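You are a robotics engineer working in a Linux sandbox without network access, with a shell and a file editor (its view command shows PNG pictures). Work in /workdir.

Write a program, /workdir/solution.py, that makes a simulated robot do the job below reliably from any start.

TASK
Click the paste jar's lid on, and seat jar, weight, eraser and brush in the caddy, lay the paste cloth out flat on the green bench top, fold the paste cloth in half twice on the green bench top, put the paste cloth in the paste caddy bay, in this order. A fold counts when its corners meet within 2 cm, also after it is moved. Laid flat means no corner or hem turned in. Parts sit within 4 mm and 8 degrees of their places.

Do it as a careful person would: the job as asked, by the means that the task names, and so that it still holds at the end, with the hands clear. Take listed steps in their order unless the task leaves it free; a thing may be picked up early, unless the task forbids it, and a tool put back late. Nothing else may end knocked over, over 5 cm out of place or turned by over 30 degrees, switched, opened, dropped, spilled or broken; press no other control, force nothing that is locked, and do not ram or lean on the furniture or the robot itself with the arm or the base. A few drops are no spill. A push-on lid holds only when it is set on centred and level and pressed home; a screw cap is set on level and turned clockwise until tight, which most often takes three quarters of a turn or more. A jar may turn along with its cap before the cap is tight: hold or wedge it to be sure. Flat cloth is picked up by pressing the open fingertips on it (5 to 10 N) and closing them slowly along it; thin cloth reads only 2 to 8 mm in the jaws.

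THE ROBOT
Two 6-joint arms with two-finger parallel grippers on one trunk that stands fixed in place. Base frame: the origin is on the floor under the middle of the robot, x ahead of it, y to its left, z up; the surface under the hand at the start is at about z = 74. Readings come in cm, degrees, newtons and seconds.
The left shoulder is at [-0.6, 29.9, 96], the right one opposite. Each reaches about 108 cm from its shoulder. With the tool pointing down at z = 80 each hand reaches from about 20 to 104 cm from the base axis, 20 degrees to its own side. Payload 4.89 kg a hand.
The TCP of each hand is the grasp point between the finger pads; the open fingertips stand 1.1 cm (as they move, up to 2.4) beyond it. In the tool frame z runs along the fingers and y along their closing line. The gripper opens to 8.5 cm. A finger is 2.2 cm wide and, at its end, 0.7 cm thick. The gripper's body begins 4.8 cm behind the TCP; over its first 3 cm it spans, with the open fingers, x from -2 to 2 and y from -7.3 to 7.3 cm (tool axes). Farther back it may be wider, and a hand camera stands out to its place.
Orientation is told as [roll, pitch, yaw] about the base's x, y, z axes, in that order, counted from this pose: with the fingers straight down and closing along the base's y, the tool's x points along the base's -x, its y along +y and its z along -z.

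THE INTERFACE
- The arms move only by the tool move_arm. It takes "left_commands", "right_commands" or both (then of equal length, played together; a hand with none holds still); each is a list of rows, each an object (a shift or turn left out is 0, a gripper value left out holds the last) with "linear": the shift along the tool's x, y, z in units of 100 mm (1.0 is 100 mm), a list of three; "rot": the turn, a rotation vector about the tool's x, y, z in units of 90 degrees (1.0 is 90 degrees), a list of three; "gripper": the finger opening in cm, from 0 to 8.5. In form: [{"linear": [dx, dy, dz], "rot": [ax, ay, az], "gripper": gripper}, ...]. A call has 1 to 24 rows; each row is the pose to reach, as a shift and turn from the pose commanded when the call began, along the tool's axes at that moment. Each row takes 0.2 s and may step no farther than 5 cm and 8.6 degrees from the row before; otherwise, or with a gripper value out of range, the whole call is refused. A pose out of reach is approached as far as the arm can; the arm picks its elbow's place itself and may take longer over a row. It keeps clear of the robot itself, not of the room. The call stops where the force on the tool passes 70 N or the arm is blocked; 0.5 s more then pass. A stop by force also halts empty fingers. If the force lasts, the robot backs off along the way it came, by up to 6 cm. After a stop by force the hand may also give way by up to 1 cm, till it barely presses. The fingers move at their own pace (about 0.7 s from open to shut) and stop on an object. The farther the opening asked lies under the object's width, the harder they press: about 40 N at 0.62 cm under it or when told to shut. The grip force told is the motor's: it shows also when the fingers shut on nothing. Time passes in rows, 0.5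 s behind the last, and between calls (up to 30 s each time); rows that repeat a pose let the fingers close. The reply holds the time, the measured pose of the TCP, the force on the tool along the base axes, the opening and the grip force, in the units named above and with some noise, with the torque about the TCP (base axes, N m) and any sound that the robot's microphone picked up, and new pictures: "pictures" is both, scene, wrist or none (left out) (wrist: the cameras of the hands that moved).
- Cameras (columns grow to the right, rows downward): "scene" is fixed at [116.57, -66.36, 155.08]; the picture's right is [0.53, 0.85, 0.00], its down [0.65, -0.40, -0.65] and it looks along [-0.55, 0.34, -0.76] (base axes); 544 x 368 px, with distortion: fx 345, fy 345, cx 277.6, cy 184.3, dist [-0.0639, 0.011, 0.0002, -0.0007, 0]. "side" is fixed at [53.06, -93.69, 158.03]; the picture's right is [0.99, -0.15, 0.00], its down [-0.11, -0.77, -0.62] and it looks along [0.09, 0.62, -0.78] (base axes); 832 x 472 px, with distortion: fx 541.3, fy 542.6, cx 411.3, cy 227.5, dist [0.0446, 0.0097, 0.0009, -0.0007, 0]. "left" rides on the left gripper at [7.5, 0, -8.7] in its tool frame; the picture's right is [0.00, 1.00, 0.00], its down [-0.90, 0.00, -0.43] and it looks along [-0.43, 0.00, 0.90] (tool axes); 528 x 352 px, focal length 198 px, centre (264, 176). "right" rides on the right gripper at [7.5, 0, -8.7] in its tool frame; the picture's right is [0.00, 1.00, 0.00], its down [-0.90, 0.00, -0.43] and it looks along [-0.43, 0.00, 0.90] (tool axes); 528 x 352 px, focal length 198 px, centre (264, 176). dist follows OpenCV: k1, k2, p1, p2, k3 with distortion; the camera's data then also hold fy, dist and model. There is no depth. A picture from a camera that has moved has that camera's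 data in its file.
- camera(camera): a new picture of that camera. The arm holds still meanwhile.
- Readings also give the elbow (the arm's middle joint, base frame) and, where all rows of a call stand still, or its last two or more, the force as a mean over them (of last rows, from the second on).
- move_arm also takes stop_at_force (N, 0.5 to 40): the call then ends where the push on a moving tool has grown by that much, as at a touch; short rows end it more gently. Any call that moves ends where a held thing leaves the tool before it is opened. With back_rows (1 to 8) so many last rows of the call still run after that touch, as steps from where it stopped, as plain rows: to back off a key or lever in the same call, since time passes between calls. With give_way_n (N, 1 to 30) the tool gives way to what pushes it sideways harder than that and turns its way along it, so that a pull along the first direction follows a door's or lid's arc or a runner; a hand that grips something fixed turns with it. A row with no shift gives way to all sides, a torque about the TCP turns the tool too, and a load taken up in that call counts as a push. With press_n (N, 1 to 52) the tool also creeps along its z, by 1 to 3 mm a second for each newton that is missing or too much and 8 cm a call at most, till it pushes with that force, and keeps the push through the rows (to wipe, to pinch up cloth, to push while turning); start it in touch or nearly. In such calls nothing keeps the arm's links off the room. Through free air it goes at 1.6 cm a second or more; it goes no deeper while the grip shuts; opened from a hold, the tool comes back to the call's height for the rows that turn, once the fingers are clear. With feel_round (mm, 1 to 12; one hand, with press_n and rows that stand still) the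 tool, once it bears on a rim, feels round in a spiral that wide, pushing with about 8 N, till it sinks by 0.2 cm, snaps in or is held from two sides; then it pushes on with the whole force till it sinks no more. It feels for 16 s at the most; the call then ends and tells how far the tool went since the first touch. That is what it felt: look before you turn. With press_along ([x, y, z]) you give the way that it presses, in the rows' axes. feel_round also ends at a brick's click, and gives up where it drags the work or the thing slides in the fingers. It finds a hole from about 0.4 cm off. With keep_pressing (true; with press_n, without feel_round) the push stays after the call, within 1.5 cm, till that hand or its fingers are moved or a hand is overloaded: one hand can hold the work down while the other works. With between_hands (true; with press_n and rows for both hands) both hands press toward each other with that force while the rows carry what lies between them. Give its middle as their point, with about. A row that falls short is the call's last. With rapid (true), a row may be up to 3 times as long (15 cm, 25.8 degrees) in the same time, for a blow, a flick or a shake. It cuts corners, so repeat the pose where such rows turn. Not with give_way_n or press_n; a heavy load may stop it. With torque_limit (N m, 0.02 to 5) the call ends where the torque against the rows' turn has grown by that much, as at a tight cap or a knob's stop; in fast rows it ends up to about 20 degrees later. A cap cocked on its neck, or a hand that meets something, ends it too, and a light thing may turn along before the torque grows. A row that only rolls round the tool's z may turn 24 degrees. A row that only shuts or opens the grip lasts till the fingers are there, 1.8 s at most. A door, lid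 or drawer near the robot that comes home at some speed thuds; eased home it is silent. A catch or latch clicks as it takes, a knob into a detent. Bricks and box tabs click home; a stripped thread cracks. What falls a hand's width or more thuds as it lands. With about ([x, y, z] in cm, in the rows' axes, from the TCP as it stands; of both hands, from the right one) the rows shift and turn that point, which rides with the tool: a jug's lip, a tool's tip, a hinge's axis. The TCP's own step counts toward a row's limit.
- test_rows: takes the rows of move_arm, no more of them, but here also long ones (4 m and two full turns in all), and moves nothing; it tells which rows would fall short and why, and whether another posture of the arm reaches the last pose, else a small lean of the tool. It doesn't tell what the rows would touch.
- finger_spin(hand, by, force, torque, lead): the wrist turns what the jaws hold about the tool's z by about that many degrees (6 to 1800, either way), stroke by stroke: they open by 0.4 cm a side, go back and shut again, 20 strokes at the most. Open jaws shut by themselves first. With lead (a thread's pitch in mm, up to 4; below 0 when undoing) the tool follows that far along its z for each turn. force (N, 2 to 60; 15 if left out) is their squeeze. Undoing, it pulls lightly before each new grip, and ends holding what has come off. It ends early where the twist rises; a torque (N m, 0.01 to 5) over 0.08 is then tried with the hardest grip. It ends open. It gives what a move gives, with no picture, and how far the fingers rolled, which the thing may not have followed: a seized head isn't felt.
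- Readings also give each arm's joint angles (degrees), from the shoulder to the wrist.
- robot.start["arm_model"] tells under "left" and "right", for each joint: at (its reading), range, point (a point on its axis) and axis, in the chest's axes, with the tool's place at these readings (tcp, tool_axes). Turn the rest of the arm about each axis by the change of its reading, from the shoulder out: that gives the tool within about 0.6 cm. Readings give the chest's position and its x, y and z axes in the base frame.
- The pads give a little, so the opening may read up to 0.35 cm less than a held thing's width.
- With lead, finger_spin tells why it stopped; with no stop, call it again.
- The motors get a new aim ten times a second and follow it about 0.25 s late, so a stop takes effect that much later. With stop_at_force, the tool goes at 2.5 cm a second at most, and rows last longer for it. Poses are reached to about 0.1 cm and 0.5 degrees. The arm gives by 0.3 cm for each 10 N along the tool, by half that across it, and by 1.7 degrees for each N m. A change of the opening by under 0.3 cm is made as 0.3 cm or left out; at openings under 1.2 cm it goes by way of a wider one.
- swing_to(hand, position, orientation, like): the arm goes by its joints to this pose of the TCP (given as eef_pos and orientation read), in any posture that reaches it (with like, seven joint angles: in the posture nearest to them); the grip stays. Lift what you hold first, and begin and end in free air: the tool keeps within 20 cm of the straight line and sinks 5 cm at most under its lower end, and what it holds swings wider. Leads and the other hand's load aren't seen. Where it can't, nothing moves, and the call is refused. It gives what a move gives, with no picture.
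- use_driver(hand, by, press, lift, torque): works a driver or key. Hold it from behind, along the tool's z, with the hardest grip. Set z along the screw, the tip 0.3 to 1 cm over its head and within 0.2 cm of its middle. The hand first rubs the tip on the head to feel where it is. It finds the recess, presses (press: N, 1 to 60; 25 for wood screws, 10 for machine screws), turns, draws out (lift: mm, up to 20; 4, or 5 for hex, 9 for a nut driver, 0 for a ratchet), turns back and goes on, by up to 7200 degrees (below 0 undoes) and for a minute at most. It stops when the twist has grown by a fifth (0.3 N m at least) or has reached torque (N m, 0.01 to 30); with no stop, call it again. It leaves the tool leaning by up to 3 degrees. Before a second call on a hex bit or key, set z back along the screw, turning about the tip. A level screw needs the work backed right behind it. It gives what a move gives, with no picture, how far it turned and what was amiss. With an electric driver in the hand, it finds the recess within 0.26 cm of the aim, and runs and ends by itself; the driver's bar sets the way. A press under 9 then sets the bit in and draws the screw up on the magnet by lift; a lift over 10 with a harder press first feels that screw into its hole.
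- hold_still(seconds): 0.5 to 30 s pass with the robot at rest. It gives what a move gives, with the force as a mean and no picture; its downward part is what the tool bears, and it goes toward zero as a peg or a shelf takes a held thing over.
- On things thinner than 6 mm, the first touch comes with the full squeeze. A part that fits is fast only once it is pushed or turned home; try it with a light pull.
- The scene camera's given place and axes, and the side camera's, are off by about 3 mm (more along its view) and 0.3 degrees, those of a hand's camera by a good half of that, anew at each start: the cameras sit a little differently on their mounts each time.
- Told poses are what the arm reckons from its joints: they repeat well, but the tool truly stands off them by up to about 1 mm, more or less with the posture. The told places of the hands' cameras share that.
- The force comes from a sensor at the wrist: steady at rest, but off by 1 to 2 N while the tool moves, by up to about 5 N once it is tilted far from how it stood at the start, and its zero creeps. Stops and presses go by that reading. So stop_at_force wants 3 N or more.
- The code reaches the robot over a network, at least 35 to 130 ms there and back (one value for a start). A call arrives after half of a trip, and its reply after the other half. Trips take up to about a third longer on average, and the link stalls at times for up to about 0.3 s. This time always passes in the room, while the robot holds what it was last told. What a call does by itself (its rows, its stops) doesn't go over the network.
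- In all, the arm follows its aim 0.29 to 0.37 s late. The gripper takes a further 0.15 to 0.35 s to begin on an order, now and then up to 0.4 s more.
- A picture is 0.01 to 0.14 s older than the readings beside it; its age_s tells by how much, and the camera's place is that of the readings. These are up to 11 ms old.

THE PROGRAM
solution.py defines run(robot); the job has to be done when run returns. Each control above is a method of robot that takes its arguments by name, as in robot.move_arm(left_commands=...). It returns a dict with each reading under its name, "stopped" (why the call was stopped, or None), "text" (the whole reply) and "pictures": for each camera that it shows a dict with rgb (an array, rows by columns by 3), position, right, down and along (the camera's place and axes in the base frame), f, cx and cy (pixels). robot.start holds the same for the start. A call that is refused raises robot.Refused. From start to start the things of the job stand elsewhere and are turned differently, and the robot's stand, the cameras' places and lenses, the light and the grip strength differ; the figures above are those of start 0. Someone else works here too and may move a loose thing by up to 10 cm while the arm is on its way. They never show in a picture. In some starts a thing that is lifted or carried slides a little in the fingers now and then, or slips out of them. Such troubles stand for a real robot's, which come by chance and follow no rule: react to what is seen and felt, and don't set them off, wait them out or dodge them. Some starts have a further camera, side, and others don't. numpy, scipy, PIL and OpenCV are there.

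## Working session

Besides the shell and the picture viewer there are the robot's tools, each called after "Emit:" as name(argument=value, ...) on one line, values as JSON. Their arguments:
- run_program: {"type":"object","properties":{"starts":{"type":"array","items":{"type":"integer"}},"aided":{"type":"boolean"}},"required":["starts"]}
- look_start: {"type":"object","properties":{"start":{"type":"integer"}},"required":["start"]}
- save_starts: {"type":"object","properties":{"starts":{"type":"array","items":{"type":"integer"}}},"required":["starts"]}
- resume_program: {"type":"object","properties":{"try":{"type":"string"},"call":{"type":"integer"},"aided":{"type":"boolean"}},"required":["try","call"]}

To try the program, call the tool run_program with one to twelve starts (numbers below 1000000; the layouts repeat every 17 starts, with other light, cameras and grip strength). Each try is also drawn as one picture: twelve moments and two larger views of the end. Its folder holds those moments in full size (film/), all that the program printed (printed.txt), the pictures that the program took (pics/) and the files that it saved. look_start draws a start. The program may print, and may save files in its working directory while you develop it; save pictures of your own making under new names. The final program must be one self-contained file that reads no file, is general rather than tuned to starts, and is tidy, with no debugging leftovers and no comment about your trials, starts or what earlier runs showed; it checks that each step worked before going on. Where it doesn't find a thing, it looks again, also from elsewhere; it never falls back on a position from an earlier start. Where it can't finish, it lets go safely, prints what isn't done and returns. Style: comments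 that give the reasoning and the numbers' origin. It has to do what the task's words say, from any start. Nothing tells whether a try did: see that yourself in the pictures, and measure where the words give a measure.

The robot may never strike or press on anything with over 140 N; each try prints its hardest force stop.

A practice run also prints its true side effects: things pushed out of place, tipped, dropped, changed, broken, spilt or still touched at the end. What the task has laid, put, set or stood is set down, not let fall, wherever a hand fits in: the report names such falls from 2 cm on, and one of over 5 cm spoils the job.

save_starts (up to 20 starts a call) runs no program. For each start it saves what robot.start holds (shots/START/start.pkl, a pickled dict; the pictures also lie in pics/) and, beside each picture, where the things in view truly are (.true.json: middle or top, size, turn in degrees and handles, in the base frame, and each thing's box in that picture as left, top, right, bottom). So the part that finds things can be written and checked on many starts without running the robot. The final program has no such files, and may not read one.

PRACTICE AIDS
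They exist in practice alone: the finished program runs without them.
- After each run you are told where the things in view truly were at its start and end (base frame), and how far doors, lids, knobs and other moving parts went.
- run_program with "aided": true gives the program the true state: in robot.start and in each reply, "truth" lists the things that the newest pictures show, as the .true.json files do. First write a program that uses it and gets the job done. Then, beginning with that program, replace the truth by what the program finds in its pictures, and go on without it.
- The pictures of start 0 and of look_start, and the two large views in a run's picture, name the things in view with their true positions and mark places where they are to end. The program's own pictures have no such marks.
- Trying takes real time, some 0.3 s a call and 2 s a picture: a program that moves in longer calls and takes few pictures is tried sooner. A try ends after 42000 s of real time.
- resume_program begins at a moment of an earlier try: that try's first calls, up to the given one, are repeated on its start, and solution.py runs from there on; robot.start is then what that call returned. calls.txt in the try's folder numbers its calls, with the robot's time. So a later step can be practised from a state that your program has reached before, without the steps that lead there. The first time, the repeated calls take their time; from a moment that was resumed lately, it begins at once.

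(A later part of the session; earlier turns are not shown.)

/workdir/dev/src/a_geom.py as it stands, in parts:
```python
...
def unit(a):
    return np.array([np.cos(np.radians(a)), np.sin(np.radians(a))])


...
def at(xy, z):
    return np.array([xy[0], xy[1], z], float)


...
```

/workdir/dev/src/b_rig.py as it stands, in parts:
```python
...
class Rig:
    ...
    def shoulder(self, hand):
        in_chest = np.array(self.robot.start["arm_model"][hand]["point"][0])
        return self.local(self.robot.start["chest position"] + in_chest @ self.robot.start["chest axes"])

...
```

```bash
cd /workdir && cat dev/src/a_geom.py dev/src/b_rig.py
```

```text
import cv2
import numpy as np
from scipy import ndimage
from scipy.optimize import least_squares
from scipy.spatial.transform import Rotation

# ---------------------------------------------------------------- geometry

DOWN = np.diag([-1.0, 1.0, -1.0])   # tool axes at orientation [0, 0, 0], from the interface


def wrap(a, period=360):
    return (a + period / 2) % period - period / 2


def bearing(v):
    return float(np.degrees(np.arctan2(v[1], v[0])))


def unit(a):
    return np.array([np.cos(np.radians(a)), np.sin(np.radians(a))])


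def norm(v):
    return float(np.linalg.norm(v))


def at(xy, z):
    return np.array([xy[0], xy[1], z], float)


def spin(a):
    return Rotation.from_euler("z", a, degrees=True).as_matrix()


def turned(xy, a):
    return np.asarray(xy, float) @ spin(a)[:2, :2].T


def tool(yaw, lean=(0.0, 0.0)):
    """Tool axes. The jaws close along yaw + 90 and the camera sits at yaw + 180; lean is a
    level vector, in degrees, that tells where the fingers point off the vertical."""
    tip = Rotation.from_rotvec([lean[1], -lean[0], 0.0], degrees=True).as_matrix()
    return tip @ spin(yaw) @ DOWN


def yaw_and_lean(axes):
    z = axes[:, 2]
    off = norm(z[:2])
    lean = z[:2] / max(off, 1e-9) * np.degrees(np.arctan2(off, -z[2]))
    upright = (tool(0, lean) @ DOWN).T @ axes
    return bearing(-upright[:, 0]), lean


def tip_length(opening):
    """How far the fingertips stand beyond the TCP: the jaws swing on links (felt on the bench)."""
    return float(np.interp(opening, [0, 3, 5, 7, 8.5], [2.4, 2.35, 2.15, 1.7, 1.1]))


# ---------------------------------------------------------------- the arms

OTHER = {"left": "right", "right": "left"}


class Trouble(Exception):
    """A step that could not be done; the message says which."""


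class Rig:
    """The robot, commanded by absolute poses (TCP, tool axes) in a frame of the caller's choice."""

    # Lengths from robot.start["arm_model"]: TCP to wrist, the wrist's two offsets, and the
    # 81.7 cm of upper arm plus forearm, less a margin that keeps the elbow from locking.
    HAND, SIDE_OFFSET, WRIST_OFFSET, SPAN = 24.2, 13.4, 10.0, 80.3

    def __init__(self, robot):
        self.robot = robot
        self.last = dict(robot.start)
        self.origin, self.axes = np.zeros(3), np.eye(3)

    def local(self, point):
        return (np.asarray(point, float) - self.origin) @ self.axes

    def shoulder(self, hand):
        in_chest = np.array(self.robot.start["arm_model"][hand]["point"][0])
        return self.local(self.robot.start["chest position"] + in_chest @ self.robot.start["chest axes"])

    def pose(self, hand):
        turn = Rotation.from_euler("xyz", self.last[hand + "_orientation"], degrees=True)
        return self.local(self.last[hand + "_eef_pos"]), self.axes.T @ turn.as_matrix() @ DOWN

    def width(self, hand):
        return self.last[hand + "_grip_width"]

    def call(self, control, **arguments):
        reply = getattr(self.robot, control)(**arguments)
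        self.last.update(reply)
        return reply

    # -- reach

    def heading(self, hand, point, axes=DOWN):
        """Bearing of the arm's plane, which passes the wrist on the outer side."""
        wrist = point - self.HAND * axes[:, 2] - self.shoulder(hand)
        aside = np.degrees(np.arcsin(min(1.0, self.SIDE_OFFSET / norm(wrist[:2]))))
        return bearing(wrist) + (aside if hand == "left" else -aside)

    def wrist(self, hand, point, axes):
        """The three wrist joints, from the hand toward the forearm."""
        left = at(unit(self.heading(hand, point, axes) + 90), 0)
        link = np.cross(axes[:, 2], left)
        last = point - self.HAND * axes[:, 2]
        middle = last - self.WRIST_OFFSET * link / norm(link)
        return last, middle, middle + self.SIDE_OFFSET * left * (1 if hand == "left" else -1)

    def stretch(self, hand, point, axes):
        """The distance that upper arm and forearm must span for this pose."""
        return norm(self.wrist(hand, point, axes)[2] - self.shoulder(hand))

    def gap(self, poses):
        """The least distance between the middle lines of the two hands and wrists."""
        lines = []
        for hand, (point, axes) in poses.items():
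            joints = [point + axes @ [4, 0, -8.7], point - 4.8 * axes[:, 2], *self.wrist(hand, point, axes)]
            lines.append(np.concatenate([np.linspace(a, b, 8) for a, b in zip(joints, joints[1:])]))
        return np.linalg.norm(lines[0][:, None] - lines[1], axis=-1).min()

    def outward(self, hand, point):
        return bearing(np.asarray(point)[:2] - self.shoulder(hand)[:2])

    def least_lean(self, hand, points, yaw, toward=None):
        """The smallest lean toward this bearing that brings all points within reach."""
        points = np.atleast_2d(points)
        way = unit(self.outward(hand, points.mean(0)) if toward is None else toward)
        for size in range(0, 60, 2):
            if all(self.stretch(hand, p, tool(yaw, size * way)) < self.SPAN for p in points):
                break
        return size * way

    def level_jaws(self, hand, tip, yaw, opening=0.0, spare=0.0, beside=None):
        """A pose with the fingertips at tip. It leans, for reach and to keep clear of the other
        hand's pose beside it, only about the closing line, so that both tips stay equally low.
        1.1 cm is half a finger's width; the robot refuses gaps under 10.3 cm."""
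        way = unit(yaw) * np.sign(unit(yaw) @ unit(self.outward(hand, tip)))
        for size in range(0, 46, 2):
            axes = tool(yaw, size * way)
            point = tip - tip_length(opening) * axes[:, 2] + [0, 0, 1.1 * abs(axes[2, 0])]
            if self.stretch(hand, point, axes) < self.SPAN - spare and (
                    beside is None or self.gap({hand: (point, axes), OTHER[hand]: beside}) > 13):
                break
        return point, axes

    def pair(self, left, right, opening=0.0, spare=0.0):
        """Poses of both hands, fingertips at these places, closing across the line between them."""
        yaw = bearing(right - left)
        pose = self.level_jaws("right", right, yaw, opening, spare)
        return {"right": pose, "left": self.level_jaws("left", left, yaw, opening, spare, pose)}

    def reaching(self, hand, point, yaw, toward=None):
        point = np.asarray(point, float)
        return point, tool(yaw, self.least_lean(hand, point, yaw, toward))

    def facing(self, hand, point, line):
        """Of the two yaws along this line, the one with the camera on the robot's side."""
        ahead = self.heading(hand, at(point, 80))
        return ahead + wrap(line - ahead, 180)

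    # -- motion

    def _yaw_change(self, hand, start, end):
        """The last joint stops at 175 degrees from the arm's heading, so go round the other way."""
        headings = [self.heading(hand, *pose) for pose in (start, end)]
        rolls = [wrap(yaw_and_lean(pose[1])[0] - h) for pose, h in zip((start, end), headings)]
        return rolls[1] - rolls[0] + wrap(headings[1] - headings[0])

    def _sample(self, paths, step, turn):
        """Cuts the hands' ways into equally many poses, no farther apart than step and turn."""
        now = {hand: self.pose(hand) for hand in paths}
        poses = {hand: [] for hand in paths}
        for goals in zip(*paths.values()):
            legs, count = {}, 1
            for hand, (point, axes) in zip(paths, goals):
                start = now[hand]
                now[hand] = end = (np.asarray(point, float), start[1] if axes is None else axes)
                (yaw, lean), (_, end_lean) = yaw_and_lean(start[1]), yaw_and_lean(end[1])
                swing = self._yaw_change(hand, start, end)
                legs[hand] = start[0], end[0] - start[0], yaw, swing, lean, end_lean - lean
                need = max(norm(end[0] - start[0]) / step, (abs(swing) + norm(end_lean - lean)) / turn)
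                count = max(count, int(np.ceil(need)))
            for hand, (p, shift, yaw, swing, lean, tip) in legs.items():
                poses[hand] += [(p + s * shift, tool(yaw + s * swing, lean + s * tip))
                                for s in np.arange(1, count + 1) / count]
        return poses

    def move(self, paths, step=4.5, turn=8.0, grip=None, **options):
        """Moves each hand of paths through its list of (point, axes or None to keep them)."""
        poses = self._sample(paths, step, turn)
        for first in range(0, len(next(iter(poses.values()))), 24):
            for hand in paths:
                here, frame = self.pose(hand)
                options[hand + "_commands"] = [
                    {"linear": ((point - here) @ frame / 10).tolist(),
                     "rot": (Rotation.from_matrix(frame.T @ axes).as_rotvec(degrees=True) / 90).tolist(),
                     **({} if grip is None else {"gripper": float(grip)})}
                    for point, axes in poses[hand][first:first + 24]]
            reply = self.call("move_arm", **options)
            if reply["stopped"]:
                if "stop_at_force" in options:
                    break
                raise Trouble(reply["stopped"].split(";")[0])
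            for hand in paths:
                point, axes = poses[hand][first:first + 24][-1]
                if "press_n" not in options and norm(self.pose(hand)[0] - point) > 1.5:
                    raise Trouble(f"the {hand} hand could not get where it was needed")
        return reply

    def go(self, hand, *path, **options):
        return self.move({hand: path}, **options)

    def shift(self, hand, by, **options):
        return self.go(hand, (self.pose(hand)[0] + by, None), **options)

    def grip(self, hands, opening, **options):
        """Two rows that stand still, so that the fingers arrive."""
        for hand in [hands] if isinstance(hands, str) else hands:
            options[hand + "_commands"] = [{"gripper": float(opening)}] * 2
        return self.call("move_arm", **options)

    def travel(self, hand, point, axes, clear, **options):
        """Goes up to the height clear, across, and down to the pose."""
        here, now = self.pose(hand)
        path = [self.within_reach(hand, at(here, clear), now)] if here[2] < clear - 0.5 else []
        if point[2] < clear - 0.5:
            path.append(self.within_reach(hand, at(point, clear), axes))
        return self.go(hand, *path, (point, axes), **options)

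    def within_reach(self, hand, point, axes):
        """The pose, drawn toward the shoulder as far as need be."""
        point = np.array(point, float)
        while self.stretch(hand, point, axes) > self.SPAN:
            point[:2] -= 0.5 * unit(self.outward(hand, point))
        return point, axes

    def rise(self, hands, by, **options):
        """Up, and back toward the shoulder where the arm would run out of reach."""
        return self.move({hand: [self.within_reach(hand, self.pose(hand)[0] + [0, 0, by], self.pose(hand)[1])]
                          for hand in ([hands] if isinstance(hands, str) else hands)}, **options)

    def park(self, hand):
        """Drawn back and 26 cm up, a little to the hand's own side of the work."""
        away = self.outward(hand, (11, -50)) + (25 if hand == "left" else -25)
        point = at(self.shoulder(hand)[:2] + 52 * unit(away), 100)
        if norm(point - self.pose(hand)[0]) > 2:
            self.travel(hand, point, tool(self.heading(hand, point)), 92)

    def view(self, hand, place, height=100, yaw=None):
        """A picture from over a place; the open fingers then hide nothing near it."""
        point = at(place, height)
        yaw = self.heading(hand, point) if yaw is None else yaw
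        self.travel(hand, *self.within_reach(hand, point, tool(yaw)), min(height, 86), grip=8.5)
        return self.picture(hand)

    def plumb(self, hand):
        """Straight down, in the tool's axes."""
        return (-self.pose(hand)[1][2]).tolist()

    def picture(self, camera):
        shot = dict(self.call("camera", camera=camera)["pictures"][camera])
        shot["position"] = self.local(shot["position"])
        for axis in ("right", "down", "along"):
            shot[axis] = np.asarray(shot[axis]) @ self.axes
        return shot
```

```bash
cd /workdir && cat dev/src/c_view.py dev/src/e_cloth.py
```

```text
# ---------------------------------------------------------------- pictures

BENCH = 74.0    # height of the bench top, from the interface


def project(shot, points):
    """Pixel columns and rows of points, with OpenCV's lens model where the camera has one."""
    d = np.asarray(points, float) - shot["position"]
    depth = np.maximum(d @ shot["along"], 1e-3)
    x, y = d @ shot["right"] / depth, d @ shot["down"] / depth
    if shot.get("dist") is not None:
        k1, k2, p1, p2, k3 = shot["dist"]
        r = np.minimum(x * x + y * y, 4)
        gain = 1 + r * (k1 + r * (k2 + r * k3))
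        x, y = (x * gain + 2 * p1 * x * y + p2 * (r + 2 * x * x),
                y * gain + 2 * p2 * x * y + p1 * (r + 2 * y * y))
    return np.stack([shot["f"] * x + shot["cx"], shot.get("fy", shot["f"]) * y + shot["cy"]], -1)


def sample(image, pixels):
    rows = np.moveaxis(pixels[..., ::-1] - 0.5, -1, 0)
    return np.stack([ndimage.map_coordinates(image[..., c], rows, float, 1, "nearest")
                     for c in range(image.shape[2])], -1)


class Plan:
    """A picture redrawn as a map of the level plane z, within a box of the working frame."""

    def __init__(self, shot, low, high, z=BENCH, scale=5):
        self.low, self.scale = np.array(low, float), scale
        self.x, self.y = np.meshgrid(*[np.arange(a, b, 1 / scale) for a, b in zip(low, high)], indexing="ij")
        pixels = project(shot, np.stack([self.x, self.y, np.full_like(self.x, z)], -1))
        self.seen = np.all((pixels > 1) & (pixels < np.array(shot["rgb"].shape[1::-1]) - 1), -1)
        self.rgb = sample(shot["rgb"], pixels) + 1

    def outline(self, mask):
        rings = cv2.findContours(mask.astype(np.uint8), cv2.RETR_EXTERNAL, cv2.CHAIN_APPROX_NONE)[0]
        return max(rings, key=cv2.contourArea)[:, 0, ::-1] / self.scale + self.low


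def tints(rgb):
    """Redness, blueness and brightness as logarithms, so that dim and bright light look alike."""
    log = np.log(rgb)
    return log[..., 0] - log[..., 1], log[..., 2] - log[..., 1], log[..., 1]


def bench_tints(plan):
    """The tints less the bench's own, which takes out the camera's colour cast. The bench is
    the greenest thing in view and fills most of it."""
    red, blue, light = tints(ndimage.gaussian_filter(plan.rgb, (1, 1, 0)))
    lit = plan.seen & (light > np.percentile(light[plan.seen], 90) - 0.7)
    bench = lit & (red < np.percentile(red[lit], 40))
    return [t - np.median(t[bench]) for t in (red, blue, light)]


def largest(mask):
    labels, count = ndimage.label(mask)
    return ndimage.binary_fill_holes(labels == 1 + np.argmax(np.bincount(labels.ravel(), minlength=2)[1:]))


def cloth_mask(plan, allowed=True):
    """The cloth is yellow, or burnt out to white in sunlight. Sure patches of cloth and of
    other things are grown until they meet at the sharpest edge between them."""
    red, blue, light = bench_tints(plan)
    yellow = (red > 0.1) & (blue < -0.2 - 1.6 * np.maximum(red - 0.27, 0))
    smooth = ndimage.gaussian_filter(plan.rgb, (1, 1, 0))
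    burnt = np.all(smooth[..., :2] > 0.955 * np.percentile(smooth[plan.seen], 99.5, 0)[:2], -1) & (red > 0.07)
    like = (yellow & (light > -0.7) | burnt & (blue < 0.12)) & plan.seen & allowed
    core = largest(ndimage.binary_erosion(like, iterations=3))
    if core.sum() < 4 * plan.scale ** 2:
        return core & False
    seeds = core + 2 * ~ndimage.binary_dilation(like, iterations=3) * ~core
    seeds[~ndimage.binary_dilation(core, iterations=3 * plan.scale)] = 2
    colours = np.clip(128 + np.stack([500 * red, 150 * blue, 100 * light], -1) - [60, 0, 0], 0, 255)
    grown = cv2.watershed(colours.astype(np.uint8), seeds.astype(np.int32))
    return largest(ndimage.binary_opening(grown != 2) & ndimage.binary_dilation(grown == 1))


def quadrilateral(outline):
    """The four points of an outline that span the largest area, anticlockwise."""
    hull = cv2.convexHull(outline.astype(np.float32))[:, 0].astype(float)
    side = hull[None] - hull[:, None]
    area = side[:, :, None, 0] * side[:, None, :, 1] - side[:, :, None, 1] * side[:, None, :, 0]
    i, j = np.unravel_index(np.argmax(area.max(2) - area.min(2)), area.shape[:2])
    return hull[[i, area[i, j].argmin(), j, area[i, j].argmax()]]


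# ---------------------------------------------------------------- the cloth

SIDE = 25.0         # the cloth's edge, measured
OVERHANG = 2.8      # enough for the pads, and little enough that a hem doesn't droop
MARGIN = 1.5        # from a corner to the middle of the 2.2 cm wide finger
SLANT = 60          # of the fingers from the vertical, so that one of them gets under a hem
X, Y = np.eye(2)


class ClothWork:
    """Flattening, folding and stowing, in the frame of the bench: x runs inward from its front
    edge, y to the left. A hem is slid out over that edge and taken with one finger under it
    and one on top: unlike a pinch, that leaves no ridge and keeps the layers as they lie."""

    def __init__(self, rig, y):
        self.rig, self.y = rig, y
        # Where the right shoulder stands close, that hand points askew to keep its wrist off it.
        aim = next((a for a in range(0, -45, -5) if self.elbow_room(y - SIDE / 2 + MARGIN, a)), -45)
        self.aims = {"right": aim, "left": aim * 0.6}
        self.tips = {}

    def elbow_room(self, y, aim=0):
        point, axes = self.slanted(at([0, y], BENCH), aim, 90)
        return norm((self.rig.wrist("right", point, axes)[0] - self.rig.shoulder("right"))[:2]) > 31

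    # -- seeing

    def outline_in(self, shot, y):
        plan = Plan(shot, (-7, y - 28), (SIDE + 4, y + 28), BENCH + 0.2)
        mask = cloth_mask(plan)
        if not mask.any():
            raise Trouble("the cloth is not to be seen")
        return plan.outline(mask)

    def outline(self, around, height=100):
        self.rig.park("left")
        return self.outline_in(self.rig.view("right", around, height, 0), around[1])

    @staticmethod
    def side(outline, outward, within=30):
        """The ends, anticlockwise, of the longest straight side that faces about this bearing."""
        best = []
        for facing in np.arange(outward - within, outward + within + 0.1, 1.0):
            out, along = outline @ unit(facing), outline @ unit(facing + 90)
            rim = out > out.max() - 0.7
            best.append((rim.sum() - out[rim].std(), facing, rim))
        _, facing, rim = max(best, key=lambda b: b[0])
        along = outline[rim] @ unit(facing + 90)
        line = np.polyfit(along, outline[rim] @ unit(facing), 1)
        return np.array([s * unit(facing + 90) + np.polyval(line, s) * unit(facing) for s in (along.min(), along.max())])

    @staticmethod
    def lacking(outline):
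        """How far the outline stays, at the worst, inside the square that fits it best."""
        points = outline.astype(np.float32)
        centre, _, angle = cv2.minAreaRect(points)
        corners = [centre + turned([SIDE / 2, SIDE / 2], angle + a) for a in range(0, 360, 90)]
        rim = [a + s * (b - a) for a, b in zip(corners, np.roll(corners, 1, 0)) for s in np.arange(0, 1, 0.1)]
        return -min(cv2.pointPolygonTest(points, tuple(p), True) for p in rim)

    # -- sliding

    def slide(self, place, line, *stations):
        """Presses the open fingertips, set along line, on the cloth and leads them through
        each (place, turn). The pads hold the cloth better than the bench does."""
        rig, turn = self.rig, stations[-1][1]
        yaw = rig.facing("right", place, line + 90 + turn / 2) - turn / 2
        rig.travel("right", at(place, BENCH + 3.2), tool(yaw), BENCH + 9, grip=8.5)
        rig.shift("right", [0, 0, -3], step=1, stop_at_force=3.5)
        height = rig.pose("right")[0][2]
        rig.go("right", *[(at(to, height), tool(yaw + turn)) for to, turn in stations], step=1.2, turn=4, press_n=4)
        rig.rise("right", 6)

    def present(self, side, y, depth, askew=0, dip=False):
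        """Slides a side out over the edge, its middle to y. Turned askew, only one end stands
        out. With dip it goes farther first: hanging, a turned-in corner falls open."""
        along = side[1] - side[0]
        turn = wrap(-90 + askew - bearing(along))
        place = side.mean(0) + depth * unit(bearing(along) + 90)
        to = np.array([norm(along) / 2 * abs(unit(askew)[1]) - OVERHANG, y]) + depth * unit(askew)
        self.slide(place, bearing(along), *[([1.6, y], turn * 1.05)] * dip, (to, turn * 1.05))

    # -- holding a hem

    @staticmethod
    def slanted(tip, aim, roll, slant=SLANT):
        """Shut fingertips at tip, pointing along aim. At a roll of 90 the camera is on their
        right, at -90 on their left; the jaws then close in an upright plane."""
        axes = tool(aim + roll, slant * unit(aim))
        return tip - tip_length(0) * axes[:, 2], axes

    def bite(self, holds):
        """Shuts each hand on the overhang; holds gives it (y, aim, roll). The nearer corner of
        the pads stays 0.7 cm off the bench."""
        rig, poses = self.rig, {}
        for hand, (y, aim, roll) in holds.items():
            self.tips[hand] = at([-0.7 - 0.8 * abs(unit(aim)[1]), y + unit(aim)[1]], BENCH + 0.3)
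            point, axes = poses[hand] = self.slanted(self.tips[hand], aim, roll)
            rig.travel(hand, point - at(5 * unit(aim), 0), axes, BENCH + 12, grip=6)
        rig.move({hand: [pose] for hand, pose in poses.items()}, step=2)
        rig.grip(holds, 0)
        for hand in holds: rig.st(hand,'bite')  #D
        rig.cl('bitten'); rig.cam(hand,'bite')  #D
        return min(rig.width(hand) for hand in holds) > 0.1

    def let_go(self, aims):
        """Opens a little, and draws the lower finger out from under the cloth."""
        rig = self.rig
        rig.grip(aims, 1.6)
        poses = {hand: rig.pose(hand) for hand in aims}
        rig.move({hand: [(poses[hand][0] + at(-back * unit(aim), up), None) for back, up in ((3.5, 0.3), (6, 6))]
                  for hand, aim in aims.items()}, step=1.5)

    def take_hem(self, outline):
        out = outline[outline[:, 0] < -1.3, 1]
        log('take',out.min().round(1),out.max().round(1))  #D
        if not self.bite({"right": (out.min() + MARGIN, self.aims["right"], 90),
                          "left": (out.max() - MARGIN, self.aims["left"], -90)}):
            raise Trouble("the hem was missed")

    def held_at(self, hand, x, height, y, turn=0):
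        """The pose that brings the middle of the held hem's fingertips to x, y and height."""
        offset = self.tips[hand][:2] - np.mean(list(self.tips.values()), 0)[:2]
        return self.slanted(at([x, y] + turned(offset, turn), BENCH + height), self.aims[hand], 90 if hand == "right" else -90)

    def lead(self, profile, step, y=None, turn=0):
        self.rig.move({hand: [self.held_at(hand, x, height, self.y if y is None else y, turn) for x, height in profile]
                       for hand in OTHER}, step=step)

    def bring_out(self, side, y, dip):
        """Returns the outline once the side overhangs evenly."""
        for _ in range(3):
            self.present(side, y, 9.5, dip=dip)
            self.rig.tag='out'  #D
            outline = self.outline([9, y])
            side, dip = self.side(outline, 180), False
            self.rig.cl('out %s'%side.round(1).tolist())  #D
            if np.abs(side[:, 0] + OVERHANG).max() < 0.7:
                break
        return outline

    def relay(self, side):
        """Hangs the cloth from one side and trails it down a shallow ramp toward the robot, so
        that the lower hem grazes the bench instead of rolling under."""
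        self.take_hem(self.bring_out(side, self.y, norm(side[1] - side[0]) < SIDE - 1.5))
        far = next(x for x in np.arange(24, 0, -0.5)
                   if all(self.rig.stretch(hand, *self.held_at(hand, x, 25, self.y)) < self.rig.SPAN for hand in OTHER))
        self.lead([(0, 4), (8, 16), (far, 26)], 4)
        self.rig.note('hang')  #D
        self.lead([(far, 23.7), (far - 6, 21), (far - 10, 18.3), (far - 17, 11), (0, 4), (-5, 1)], 1.7)
        self.rig.cl('down')  #D
        self.let_go(self.aims)
        self.rig.cl('free')  #D
        self.rig.park("left")
        self.slide([7, self.y], 90, ([14.6, self.y], 0))

    def fold_under(self, outline):
        """The first fold: half of the cloth is drawn up over the edge, then the held hem comes
        back over the lower one. That way the cloth needn't turn over in the fingers."""
        self.take_hem(self.bring_out(self.side(outline, 180), self.y, False))
        self.lead([(-1, 5), (-3, 14), (-7, 20)], 3.5)
        self.rig.cl('hang')  #D
        self.lead([(6, 18), (15, 14), (16.5, 10.5), (12, 7), (7, 4.5)], 1.7)
        self.rig.cl('half'); self.rig.tag='half'  #D
        corners = []
        for hand, way in (("left", 1), ("right", -1)):
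            seen = self.outline_in(self.rig.picture(hand), self.y)
            corners.append(seen[np.argmax(seen @ [-1, way])])
        log('lower corners',np.round(corners,1).tolist())  #D
        corners = self.fix(corners)  #D
        x, y = np.mean(corners, 0)
        y += np.mean([unit(aim)[1] for aim in self.aims.values()])
        x += OVERHANG + np.mean(list(self.tips.values()), 0)[0]
        self.lead([(x + 1.5, 2.6), (x, 1.7)], 1, y, wrap(bearing(corners[0] - corners[1]) - 90))
        self.rig.note('down')  #D
        self.let_go(self.aims)

    def fold_over(self, outline):
        """The second fold: the right end is taken at its corners and rolled over to the left."""
        rig, askew = self.rig, -15
        y = next(y for y in np.arange(self.y, 0) if self.elbow_room(y - SIDE / 2 + MARGIN))
        self.present(self.side(outline, 180), y, 5.5, askew)
        rig.tag='out2'  #D
        left, right = self.side(self.outline([6, y], 96), 180 + askew)
        rig.cl('strip %s %s'%(left.round(1),right.round(1)))  #D
        if not self.bite({"right": (right[1] + MARGIN, 0, -90)}):
            raise Trouble("the corners were missed")
        start, along = self.tips["right"][:2], (left - right) / norm(left - right)
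        end = start - 2 * ((start - (left + right) / 2) @ along) * along
        aim = 2 * wrap(bearing(along) - 90)
        def pose(share, height, roll, slant):
            return self.slanted(at(start + share * (end - start), BENCH + height), share * aim, roll, slant)
        rig.go("right", *[pose(*p) for p in self.arc[:3]], step=1.5)
        rig.note('peak'); rig.cam('scene','peak')  #D
        rig.go("right", *[pose(*p) for p in self.arc[3:]], step=1.5)
        rig.note('arc')  #D
        rig.go("right", pose(1, 2.1, 90, SLANT), step=1)
        rig.note('arcend')  #D
        self.let_go({"right": aim})

    def stow(self, outline, bay):
        rig = self.rig
        side = self.side(outline, 170, 35)
        self.present(side, side[:, 1].mean(), 5, self.askew)
        rig.tag='out3'  #D
        stack = self.side(self.outline([4, side[:, 1].mean()], 92), 180 + self.askew)[0]
        rig.report('OVER %s'%stack.round(1))  #D
        hand = min(OTHER, key=lambda hand: norm(rig.shoulder(hand)[:2] - bay))
        rig.park(OTHER[hand])
        roll = 90 if hand == "right" else -90
        if not self.bite({hand: (stack[1] - MARGIN, 0, roll)}):
            raise Trouble("the corners were missed")
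        y = self.tips[hand][1]
        rig.go(hand, *[self.slanted(at([x, y], BENCH + height), 0, roll, slant)
                       for x, height, slant in ((0, 4, 55), (4, 12, 45), (9, 20, 40))], step=2)
        def pose(x, height, slant=40):
            return self.slanted(at(bay + [x, 3.5], BENCH + 0.8 + height), 0, roll, slant)
        rig.go(hand, pose(6, 19), step=3.5)
        rig.cam('scene','hang'); rig.report('HANG')  #D
        rig.go(hand, pose(6, 13), pose(3, 10), pose(-2, 5), pose(-3.5, 2.2), step=1.5)
        rig.cam(hand,'down'); rig.report('DOWN')  #D
        rig.grip(hand, 2.2)
        point = rig.pose(hand)[0]
        rig.go(hand, (point + [-2.5, 0, 1], None), (point + [-3, 0, 7], None), step=1.5)
        rig.tag='bay'; rig.view(hand, bay, 90); rig.report('BAY')  #D
```

```bash
cd /workdir && cat dev/src/x_dev.py dev/parts_dev.py dev/e9.py mk.sh dev/dry.py
```

```text
import glob,os,re,pickle,json,time
LOG=open('log.txt','w')
def log(*a): print(*a,file=LOG,flush=True)
def startno():
    m=re.search(r'start(\d+)',os.getcwd()); return int(m.group(1)) if m else None
def runno(): return int(re.search(r'runs/(\d+)',os.getcwd()).group(1))
class Dev(Rig):
    def __init__(s,robot):
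        super().__init__(robot); s.truth={}; s.n=0; s.first=robot.start; s.tag='v'
        if robot.start['time']>1:
            s.first=pickle.load(open('/workdir/shots/%d/start.pkl'%(startno()%17),'rb'))
            for f in glob.glob('/workdir/shots/%d/pics/*.true.json'%(startno()%17)): s.tr({'truth':json.load(open(f))['things']})
        s.tr(robot.start)
        t=s.truth['green bench top']; s.axes=spin(t['yaw']+90); s.origin=at(t['top'],0)-s.axes@[39,-49.1,0]
    def shoulder(s,hand): return s.local(s.first["chest position"]+np.array(s.first["arm_model"][hand]["point"][0])@s.first["chest axes"])
    def tr(s,o):
        for t in o.get('truth') or []: s.truth[t['name']]=t
    def call(s,c,**a):
        o=super().call(c,**a); s.tr(o); s.ncall=getattr(s,'ncall',0)+1
        if o.get('stopped') and 'stop_at_force' not in a: log('  STOP',o['time'],o['stopped'][:100])
        if 'short' in o.get('text',''): log('  SHORT',o['time'],[l for l in o['text'].split('\n') if 'short' in l][0][:200])
        return o
    def corners(s): return s.local(s.truth['paste cloth']['own_corners'])
    def picture(s,c):
        p=dict(super().picture(c)); s.n+=1; q=dict(p); q['truth']=json.loads(json.dumps(s.truth)); q['frame']=(s.origin,bearing(s.axes[:,0])); q['hand']=(c,s.pose(c),s.width(c)) if c in OTHER else None
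        if 'paste cloth' in s.truth: q['corners']=s.corners(); q['open']=s.truth['paste cloth']['lies_open']
        pickle.dump(q,open('p%03d_%s.pkl'%(s.n,s.tag),'wb')); return p
    def cam(s,c,tag):
        old,s.tag=s.tag,tag; p=s.picture(c); s.tag=old; return p
    def note(s,tag): s.cam('right',tag); s.cl(tag)
    def st(s,h,tag=''):
        l=s.last; p,R=s.pose(h); y,le=yaw_and_lean(R); log(tag,'t',l['time'],h,p.round(1),round(y),le.round(),'F',l[h+'_contact_force'],'w',l[h+'_grip_width'])
    def cl(s,tag=''):
        log(tag,'#%d'%s.ncall,str((s.corners()-[0,0,74]).round(1).tolist()).replace(', ',' '),s.truth['paste cloth']['lies_open'],round(s.truth['paste cloth']['top_z']-74,1))
    def report(s,tag):
        C=s.corners(); c=C[:,:2].mean(0); log(tag,'#%d'%s.ncall,round(max(norm(p[:2]-q[:2]) for p in C for q in C),1),c.round(1),str((C-at(c,74)).round(1).tolist()).replace(', ',' '),s.truth['paste cloth']['lies_open'])
NAMES={'lid':'jar lid','jar':'paste jar','weight':'brass weight','eraser':'eraser','brush':'paste brush'}
HEIGHT={'lid':1.2,'jar':5.2,'weight':4.3,'eraser':2.8,'brush':1.3}
RADIUS={'lid':2.6,'jar':2.6,'weight':2.0,'eraser':2.4,'brush':.75}
TIPZ={'lid':.2,'jar':3.1,'weight':1.25,'eraser':1.35,'brush':.2}
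SEAT={'jar':(37.8,-14.05,74.8),'weight':(23.9,-14.05,74.8),'eraser':(30.75,-14.05,74.8),'brush':(31,-19.1,76.2)}
def where(b,n):
    t=b.truth[NAMES[n]]; return b.local(t['centre'])[:2],t['yaw']-bearing(b.axes[:,0])+(90 if n=='brush' else 0)
def obstacles(b,skip):
    O=[]
    for n in NAMES:
        if n==skip: continue
        c,a=where(b,n)
        O+=[(*(c+s*unit(a)),RADIUS[n],HEIGHT[n]) for s in (np.arange(-8,8.1,1) if n=='brush' else [0])]
    O+=[(20.7,y,.3,3.4) for y in np.arange(-20,11,1.)]+[(20.5,y,.3,1.8) for y in np.arange(-46,-23,1.)]
    return np.array(O)
def room(O,c,yaw,w):
    q=turned(O[:,:2]-c,-yaw); far=w/2+1.5+np.clip(O[:,3]-2,0,3)*.7
    return float(np.min(np.hypot(np.maximum(abs(q[:,0])-1.1,0),np.maximum(abs(q[:,1])-far,0))-O[:,2]))
def grasp(n,foot,yaw,lean,w):
    R=tool(yaw,lean*unit(yaw)); c=.5 if n in('lid','brush') else .8
    return foot+[0,0,TIPZ[n]+1.1*abs(R[2,0])-c*R[2,2]]-(tip_length(w)-c)*R[:,2],R
def plan(b,h,n,c,a,to):
    O=obstacles(b,n); w0=2*RADIUS[n]; opts=[]
    if n=='eraser': pairs=[(a+90+i*180,j*180,4.0,0) for i in(0,1) for j in(0,1)]+[(a+i*180,90+j*180,3.0,12) for i in(0,1) for j in(0,1)]
    elif n=='brush': pairs=[(a+i*180,j*180,1.3,0) for i in(0,1) for j in(0,1)]
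    else: pairs=[(b.outward(h,c)+i,b.outward(h,to),w0,0) for i in range(-90,91,10)]
    for y0,y1,w,cost in pairs:
        for lean in sorted(range(-30,27,2),key=abs):
            P=[grasp(n,at(c,74),y0,lean,w),grasp(n,to,y1,lean,w)]
            if all(b.stretch(h,p+[0,0,4],R)<b.SPAN for p,R in P):
                rolls=[abs(wrap(y-b.heading(h,*p))) for y,p in zip((y0,y1),P)]
                if max(rolls)<168: opts.append((cost+abs(lean)+sum(rolls)*.03+25*max(0,1.0-room(O,c,y0,w)),y0,y1,lean,w))
                break
    return min(opts)[1:]
def above(b,h,p,R,z):
    q=at(p,z)
    while b.stretch(h,q,R)>b.SPAN: q=q-at(unit(b.outward(h,q)),0)*.5
    return q,R
def snd(r): return [l for l in r['text'].split('\n') if not re.match(r'(left|right|chest|time)',l)]
def carry_part(b,h,n,to):
    for k in range(3):
        c,a=where(b,n); y0,y1,lean,w=plan(b,h,n,c,a,to); p,R=grasp(n,at(c,74),y0,lean,w)
        b.travel(h,*above(b,h,p,R,85),85,grip=8.5); b.cam(h,'over_'+n)
        if norm(where(b,n)[0]-c)<.3: break
        log('moved',n,(where(b,n)[0]-c).round(1))
    b.go(h,(p+[0,0,HEIGHT[n]-TIPZ[n]+.7],R),grip=w+1.6); b.go(h,(p,R),step=1.5,stop_at_force=8); b.grip(h,0)
    q,R1=grasp(n,to,y1,lean,w)
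    b.go(h,(p+[0,0,4],R),above(b,h,p,R,87),above(b,h,q,R1,87),(q+[0,0,4],R1),(q+[0,0,1.4],R1))
    r=b.go(h,(q-[0,0,.6],R1),step=.4,stop_at_force=4); dz=b.pose(h)[0][2]-q[2]
    if n=='lid':
        r=b.call('move_arm',**{h+'_commands':[{}]*4},press_n=30,press_along=b.plumb(h)); log('press',round(dz,2),round(b.pose(h)[0][2]-q[2],2),b.last[h+'_contact_force'],snd(r))
    elif dz>.45 and n!='brush':
        r=b.call('move_arm',**{h+'_commands':[{}]*4},press_n=10,press_along=b.plumb(h),feel_round=4)
    b.grip(h,w+.9); p,R=b.pose(h); b.go(h,(p+[0,0,4],R),above(b,h,p,R,87),grip=w+.9); b.cam(h,'set_'+n)
    t=b.truth[NAMES[n]]; log('SET',n,round(dz,2),(b.local(t['centre'])-to).round(2),t['foot_top_z'],t['tilt'],(b.local(b.truth['paste caddy bay']['top'])[:2]-[31,0]).round(1))
def parts(b):
    h=min(('left','right'),key=lambda h:norm(b.shoulder(h)[:2]-[37.8,-14])); b.park(OTHER[h]); b.tag='strip'
    for y in (-30,-2): b.view(h,[11,y],98)
    carry_part(b,h,'lid',at(where(b,'jar')[0],78.0))
    for n in SEAT: carry_part(b,h,n,np.array(SEAT[n]))
DRY=True
STARTS=[0,4,5,8,12,13,1,2,3,10,11,9]
def push_tray(b,x):
    t=b.truth['drip tray']; c=b.local(t['centre']); a=wrap(t['yaw']-bearing(b.axes[:,0]),90)
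    g=c[:2]+turned([-9.85,7.5],a); h='right'; R=tool(b.facing(h,g,a+90))
    b.travel(h,at(g,77.3),R,84,grip=2.5); b.grip(h,0)
    b.shift(h,[x-g[0],0,0],step=2); b.grip(h,2.5); b.rise(h,7)
def drag(b,h,g,lie,yd,off=-40,d=4,w=5):
    yaw=b.facing(h,g,lie+90)
    if abs(wrap(yaw+off-lie-b.heading(h,at([-8,yd],90))))>150 and norm(yaw_and_lean(b.level_jaws(h,at(g+4*unit(lie),75),yaw)[1])[1])<1: yaw+=180
    for k in range(3):
        p=g+unit(lie)*(d+.4*k); b.travel(h,*b.level_jaws(h,at(p,75.6),yaw,w),82,grip=w+.6*k)
        b.shift(h,[0,0,-2.5],step=1,stop_at_force=4); b.grip(h,0,press_n=8,press_along=b.plumb(h)); b.rise(h,3)
        if b.width(h)>.1: break
    else: raise Trouble('tray pinch')
    y1=yaw+off-lie; rc=b.reaching
    b.go(h,rc(h,at(p,95),yaw),rc(h,at(p-[6,0],112),yaw),rc(h,[-8,yd,112],y1),step=4.8)
    b.go(h,rc(h,[-8,yd,79],y1),rc(h,[1,yd,78],y1),rc(h,[23,yd,77.8],y1),step=3)
    b.grip(h,3); b.rise(h,5)
ARCS=[[(.03,3,-80,62),(.25,7.5,-45,70),(.5,9.5,0,75),(.7,7.5,45,70),(.87,4.3,78,62)],
      [(.03,3,-80,60),(.25,7.5,-45,60),(.5,9.5,0,60),(.7,7.5,45,60),(.87,4.3,78,60)],
      [(.03,3,-70,66),(.25,7,-20,80),(.5,8,30,85),(.7,6.5,65,80),(.87,4.3,85,68)]]
def job(b,k):
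    skew=b.shoulder('left')[0]<-69; yc=-35 if skew else -61; yd=-37 if skew else -61
    W=ClothWork(b,yc); W.arc=ARCS[k%3]; W.askew=[0,20][k%2]; log(W.aims)
    def fix(c):
        C=b.corners(); C=C[np.argsort(C[:,2])[:2],:2]; C=C[np.argsort(-C[:,1])]
        return c if np.abs(C-c).max()<.8 or DRY else C
    W.fix=fix
    if not DRY:
        if skew: parts(b)
        g=b.corners()[1][:2]+4*unit(52); h=min(('right','left'),key=lambda h:norm(yaw_and_lean(b.level_jaws(h,at(g,75),b.facing(h,g,142))[1])[1]))
        b.park(OTHER[h]); b.tag='tray'; b.view(h,[28,-36],97)
        if skew: push_tray(b,29); b.view(h,[35,-36],97)
        drag(b,h,b.corners()[1][:2],52,yd)
    else:
        def poly(c): c=np.array(c,float); return np.concatenate([np.linspace(c[i],c[(i+1)%4],100,endpoint=False) for i in range(4)])
        def oi(shot,y):
            t=b.tag; box=lambda x0,x1,y0,y1:poly([[x0,y+y0],[x1,y+y0],[x1,y+y1],[x0,y+y1]])
            if t=='laid': return poly([[-4,y],[13,y-17],[24,y],[13,y+16]])
            if t=='out2': return turned(box(0,12.5,0,25)-[0,y],-15)+[-2.8,y-12]
            return {'out':box(-2.8,22.2,-12.5,12.5),'relaid':box(.6,25.6,-12.5,12.5),'half':box(1,14,-12.5,12.5),'fold1':box(1,14,-12.5,12.5),'fold2':box(1,14,-6,6),'out3':box(-2.8,9.7,-6,6)}[t]
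        W.outline_in=oi; W.slide=lambda *a:None; ob=W.bite; W.bite=lambda h:ob(h) or True
    b.tag='laid'; o=W.outline([11,yd]); b.cl('laid')
    sides=[W.side(o,a,25) for a in (-135,135)]
    for n in range(3):
        L=[norm(s[1]-s[0]) for s in sides]; log('sides',np.round(L,1)); L[0]+=1
        W.relay(sides[int(np.argmax(L))]); b.tag='relaid'; o=W.outline([13,yc]); b.cl('RELAID %.1f'%W.lacking(o))
        if W.lacking(o)<1.2: break
        sides=[W.side(o,a,20) for a in (180,90,-90)]
    W.fold_under(o); b.tag='fold1'; o=W.outline([7,yc],96); b.cl('FOLD1')
    W.fold_over(o); b.tag='fold2'; o=W.outline([7,b.pose('right')[0][1]-6],92); b.report('FOLD2')
    W.stow(o,np.array([31.,0]))
def run(robot):
    b=Dev(robot); t0=time.time()
    try: job(b,STARTS.index(startno()))
    except Trouble as e: log('ABORT',e); b.cam('right','abort')
    except Exception:
        import traceback; log(traceback.format_exc())
    print(time.time()-t0)
#!/bin/bash
cd /workdir; cat "$@" > solution.py; python3 -m py_compile solution.py
import os,sys; sys.path.insert(0,'/workdir/dev')
from fake import *
import kin
for n in [int(a) for a in sys.argv[1:]] or (0,4,9,1,10,11):
    os.makedirs('/tmp/x_start%d'%n,exist_ok=True); os.chdir('/tmp/x_start%d'%n); G={}; exec(open('/workdir/solution.py').read(),G); G['DRY']=True
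    r=Fake(n); r.o['stopped']=None; r.o['text']=''; r.o['pictures']={c:dict(r.start['pictures']['left']) for c in('left','right','scene')}
    b=G['Dev'](r); G['Trouble']=type('T',(Exception,),{}); mv=r.move_arm; W={}
    def move_arm(**k):
        o=mv(**k); o['stopped']='x' if 'stop_at_force' in k else None; return o
    r.move_arm=move_arm
    def hook(h):
        b.last.update(r.o); p,R=b.pose(h); K={q:kin.links(b.shoulder(q),q,*b.pose(q)) for q in('left','right')}; k=K[h]
        link=(k['W']-k['W2'])/10; roll=np.degrees(np.arctan2(link@R[:,1],-link@R[:,0])); g=kin.gaps(K['left'],K['right'])[0]
        low=min([q[2] for m,q in k.items() if m in('W1','W2','W','C') and q[0]>-6]+[99])
        for name,v,bad in(('span',k['L'],k['L']>80.8),('short',-k['L'],k['L']<18),('roll',abs(roll),abs(roll)>165),('gap',-g[0],g[0]<13),('low',-low,low<81),('wall',k['W1'][1],k['W1'][1]>10)):
            if bad and v>W.get((b.tag,h,name),[-999])[0]: W[b.tag,h,name]=(round(v,1),p.round().tolist(),g[1:] if name=='gap' else '')
    r.hook=hook; G['job'](b,G['STARTS'].index(n)); print(n,b.shoulder('left')[:2].round(),b.shoulder('right')[:2].round(),'time',round(r.o['time']),'calls',b.ncall)
    for k,v in W.items(): print('  ',*k,*v)
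```

```bash
cd /workdir && python - <<'E'
import re
p='dev/src/b_rig.py'; s=open(p).read()
s=s.replace('''at(self.shoulder(hand)[:2] + 52 * unit(away), 100)''','''at(self.shoulder(hand)[:2] + 40 * unit(away), 100)''')
open(p,'w').write(s)
p='dev/src/e_cloth.py'; s=open(p).read()
s=s.replace('"left": aim * 0.6}','"left": aim * 0.75}')
s=s.replace('((3.5, 0.3), (6, 6))','((3.5, 0.3), (4, 6))')
open(p,'w').write(s)
E
./mk.sh dev/src/{a_geom,b_rig,c_view,e_cloth,x_dev}.py dev/parts_dev.py dev/e9.py && python dev/dry.py 0 4 9 1 10 11 8 12; cat dev/kin.py dev/fake.py dev/show.py
```

```text
0 [-84.  -1.] [-25. -61.] time 118 calls 73
   laid left wall 12.3 [-23.0, 3.0, 100.0] 
   out left gap -12.7 [-11.0, -19.0, 88.0] ('body', 'w2')
   out left low -79.9 [-3.0, -23.0, 76.0] 
   fold1 left gap -12.3 [-7.0, -19.0, 93.0] ('body', 'w2')
4 [-84. -11.] [-25. -71.] time 119 calls 74
9 [-84.  -6.] [-25. -66.] time 120 calls 74
1 [-53.   2.] [-53. -82.] time 121 calls 71
   laid left wall 13.5 [-6.0, 5.0, 99.0] 
   out right short -16.4 [-9.0, -72.0, 95.0] 
   relaid right short -15.4 [-11.0, -72.0, 86.0] 
   out3 left wall 14.3 [34.0, 4.0, 89.0] 
   bay left wall 13.7 [23.0, 3.0, 86.0] 
10 [-53.  -8.] [-53. -92.] time 122 calls 71
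   out3 left wall 12.9 [35.0, 4.0, 96.0] 
   bay left wall 11.9 [23.0, 3.0, 86.0] 
11 [-58.  -3.] [-58. -87.] time 121 calls 71
   out3 left wall 13.8 [35.0, 4.0, 90.0] 
   bay left wall 13.1 [23.0, 3.0, 86.0] 
8 [-84. -11.] [-25. -71.] time 120 calls 74
12 [-84.  -1.] [-25. -61.] time 118 calls 73
   laid left wall 12.1 [-23.0, 3.0, 100.0] 
   out left gap -12.7 [-11.0, -19.0, 88.0] ('body', 'w2')
   out left low -79.9 [-3.0, -23.0, 76.0] 
   fold1 left gap -12.3 [-9.0, -18.0, 93.0] ('body', 'w2')
"""true link positions of the arms (dev only)"""
import numpy as np
def links(S,hand,p,R):
    """S: base point of the arm; returns named points"""
    sg=1 if hand=='left' else -1; z=R[:,2]; W=p-24.2*z; d=W-S; r=np.hypot(*d[:2])
    h=np.arctan2(d[1],d[0])+sg*np.arcsin(13.4/r); f=np.array([np.cos(h),np.sin(h),0]); n=-sg*np.array([-f[1],f[0],0])
    zz=np.array([f@z,z[2]]); a=np.array([-zz[1],zz[0]])/np.linalg.norm(zz); W2=W-10*(a[0]*f+[0,0,a[1]]); W1=W2-12.7*n
    q=np.array([f@(W1-S),W1[2]-S[2]]); L=min(np.linalg.norm(q),81.69); al=np.arccos((42.5**2+L*L-39.2**2)/(2*42.5*L))+np.arctan2(q[1],q[0])
    E=S+42.5*(np.cos(al)*f+[0,0,np.sin(al)])
    return dict(S=S+13.8*n,Ei=E+13.8*n,E=E+.7*n,W1=W1,W2=W2,W=W,F=p-14.2*z,B=p-4.8*z,T=p,C=p+R@[7.5,0,-8.7],C0=p-8.7*z,L=np.linalg.norm(q))
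SEG=dict(upper=('S','Ei'),fore=('E','W1'),w1=('W1','W2'),w2=('W2','W'),w3=('W','F'),body=('F','B'),cam=('C0','C'))
def sd(a,b,c,d):
    t=np.linspace(0,1,21)[:,None]; return np.linalg.norm((a+t*(b-a))[:,None]-(c+t*(d-c))[None],axis=-1).min()
def gaps(A,B): return sorted((sd(A[a],A[b],B[c],B[d]),i,j) for i,(a,b) in SEG.items() for j,(c,d) in SEG.items())
"""kinematic stand-in for the robot, to catch crashes and reach faults before a real run"""
import sys,numpy as np,copy; sys.path.insert(0,'/workdir/dev')
import u
from scipy.spatial.transform import Rotation as Rot
D=np.diag([-1.,1,-1])
class Fake:
    def __init__(s,n):
        s.start=u.start(n); T=u.truth(n)
        if 'drip tray' not in T: o,R=u.bayframe(T); T['drip tray']={'name':'drip tray','centre':list(o+R@[0,-35])+[75],'yaw':T['paste caddy bay']['yaw']}
        s.start['truth']=list(T.values()); s.o=dict(s.start); s.hook=None
    def move_arm(s,**k):
        H=[h for h in('left','right') if k.get(h+'_commands')]; P={h:(np.array(s.o[h+'_eef_pos']),Rot.from_euler('xyz',s.o[h+'_orientation'],degrees=True).as_matrix()@D) for h in H}
        n=len(k[H[0]+'_commands']); f=.4 if 'stop_at_force' in k and np.linalg.norm(k[H[0]+'_commands'][-1].get('linear',[0]))>.2 else 1
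        for i in range(n):
            for h in H:
                p,R=P[h]; r=k[h+'_commands'][i]
                s.o[h+'_eef_pos']=p+R@np.array(r.get('linear',[0,0,0]))*10*f
                s.o[h+'_orientation']=Rot.from_matrix(R@Rot.from_rotvec(np.array(r.get('rot',[0,0,0]))*np.pi/2).as_matrix()@D).as_euler('xyz',degrees=True)
                if 'gripper' in r: s.o[h+'_grip_width']=max(r['gripper'],.3)
            if s.hook:
                for h in H: s.hook(h)
        s.o['time']+=.2*n+.5
        return dict(s.o)
    def camera(s,camera): return dict(s.o)
import sys,glob,pickle,os,numpy as np,cv2
sys.path.insert(0,'/workdir/dev')
from u import *
def load(f): return pickle.load(open(f,'rb'))
def tv(f,half=19,res=7,z=74.2,centre=None,marks=True):
    p=load(f); c=p['corners'].mean(0) if centre is None else centre
    xr=(c[0]-half,c[0]+half); yr=(c[1]-half,c[1]+half)
    im=topview(p,np.zeros(2),np.eye(2),xr,yr,z,res,grid=0)
    if marks and 'corners' in p:
        for i,q in enumerate(p['corners']):
            q=p['position']+(q-p['position'])*(z-p['position'][2])/(q[2]-p['position'][2])
            pt=(int((yr[1]-q[1])*res),int((xr[1]-q[0])*res)); cv2.circle(im,pt,2,(0,0,255),-1); cv2.putText(im,str(i),(pt[0]+3,pt[1]),0,.35,(0,0,255),1)
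    lab=os.path.basename(os.path.dirname(f)).split('start')[1]+' '+os.path.basename(f)[5:-4]+' %s'%p.get('open','')
    cv2.putText(im,lab,(3,12),0,.4,(0,0,0),3); cv2.putText(im,lab,(3,12),0,.4,(255,255,255),1)
    return im
def grid(rows,out):
    H=max(i.shape[0] for r in rows for i in r); W=max(i.shape[1] for r in rows for i in r)
    o=np.zeros((H*len(rows),W*max(map(len,rows)),3),np.uint8)
    for a,r in enumerate(rows):
        for b,i in enumerate(r): o[a*H:a*H+i.shape[0],b*W:b*W+i.shape[1]]=i
    cv2.imwrite(out,o)
def chunks(l,n): return [l[i:i+n] for i in range(0,len(l),n)]
def runs(n): return sorted(glob.glob('/workdir/runs/%03d_start*'%n),key=lambda d:int(d.split('start')[1].split('_')[0]))
def strip(n,tags,out='/workdir/dev/m1.png',half=18,res=5,only=None,cols=None,last=True):
    rows=[]
    for d in runs(n):
        if only and int(d.split('start')[1]) not in only: continue
        fs=[f for f in sorted(glob.glob(d+'/p*.pkl')) if any(f.endswith('_%s.pkl'%t) for t in tags)]
        if fs: rows.append([tv(f,half=half,res=res) for f in fs][:cols])
    grid(rows,out)
def seq(ns,out='/workdir/dev/m1.png',tags='abcdef',top=('fold2','bay','abort')):
    rows=[]
    for d in sum([runs(n) for n in ns],[]):
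        r=[]
        for f in sorted(glob.glob(d+'/p*.pkl')):
            t=f.split('_')[-1][:-4]
            if t in top: r.append(tv(f,half=13,res=10))
            elif t in list(tags):
                p=load(f); c=project(p,p['corners'].mean(0)+[0,0,2]).astype(int); c=np.clip(c,[100,87],[428,265]); im=p['rgb'][:,:,::-1].copy()
                r.append(cv2.resize(im[c[1]-87:c[1]+87,c[0]-100:c[0]+100][::-1,::-1],(299,260),interpolation=cv2.INTER_CUBIC))
        if r: rows.append(r)
    grid(rows,out)
def zoom(n,idx=(2,3),half=50,size=260,out='/workdir/dev/m1.png',tags=('a',)):
    rows=[]
    for d in runs(n):
        r=[]
        for f in sorted(glob.glob(d+'/p*.pkl')):
            if f.split('_')[-1][:-4] not in tags: continue
            p=load(f); c=project(p,p['corners'][list(idx)].mean(0)).astype(int); c=np.clip(c,[half,half],[528-half,352-half]); im=p['rgb'][:,:,::-1].copy()
            im=cv2.resize(im[c[1]-half:c[1]+half,c[0]-half:c[0]+half],(size,size),interpolation=cv2.INTER_CUBIC)
            for i in range(4): cv2.circle(im,tuple(((project(p,p['corners'][i])-c+half)*size/2/half).astype(int).tolist()),2,[(0,0,255),(255,0,0),(0,0,255),(255,0,0)][i],-1)
            r.append(im[::-1,::-1])
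        rows.append(r)
    grid(rows,out)
```

```bash
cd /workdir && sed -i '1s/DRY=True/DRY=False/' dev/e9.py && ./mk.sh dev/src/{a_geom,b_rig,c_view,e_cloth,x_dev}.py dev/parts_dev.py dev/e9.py
```

```text
(no output)
```

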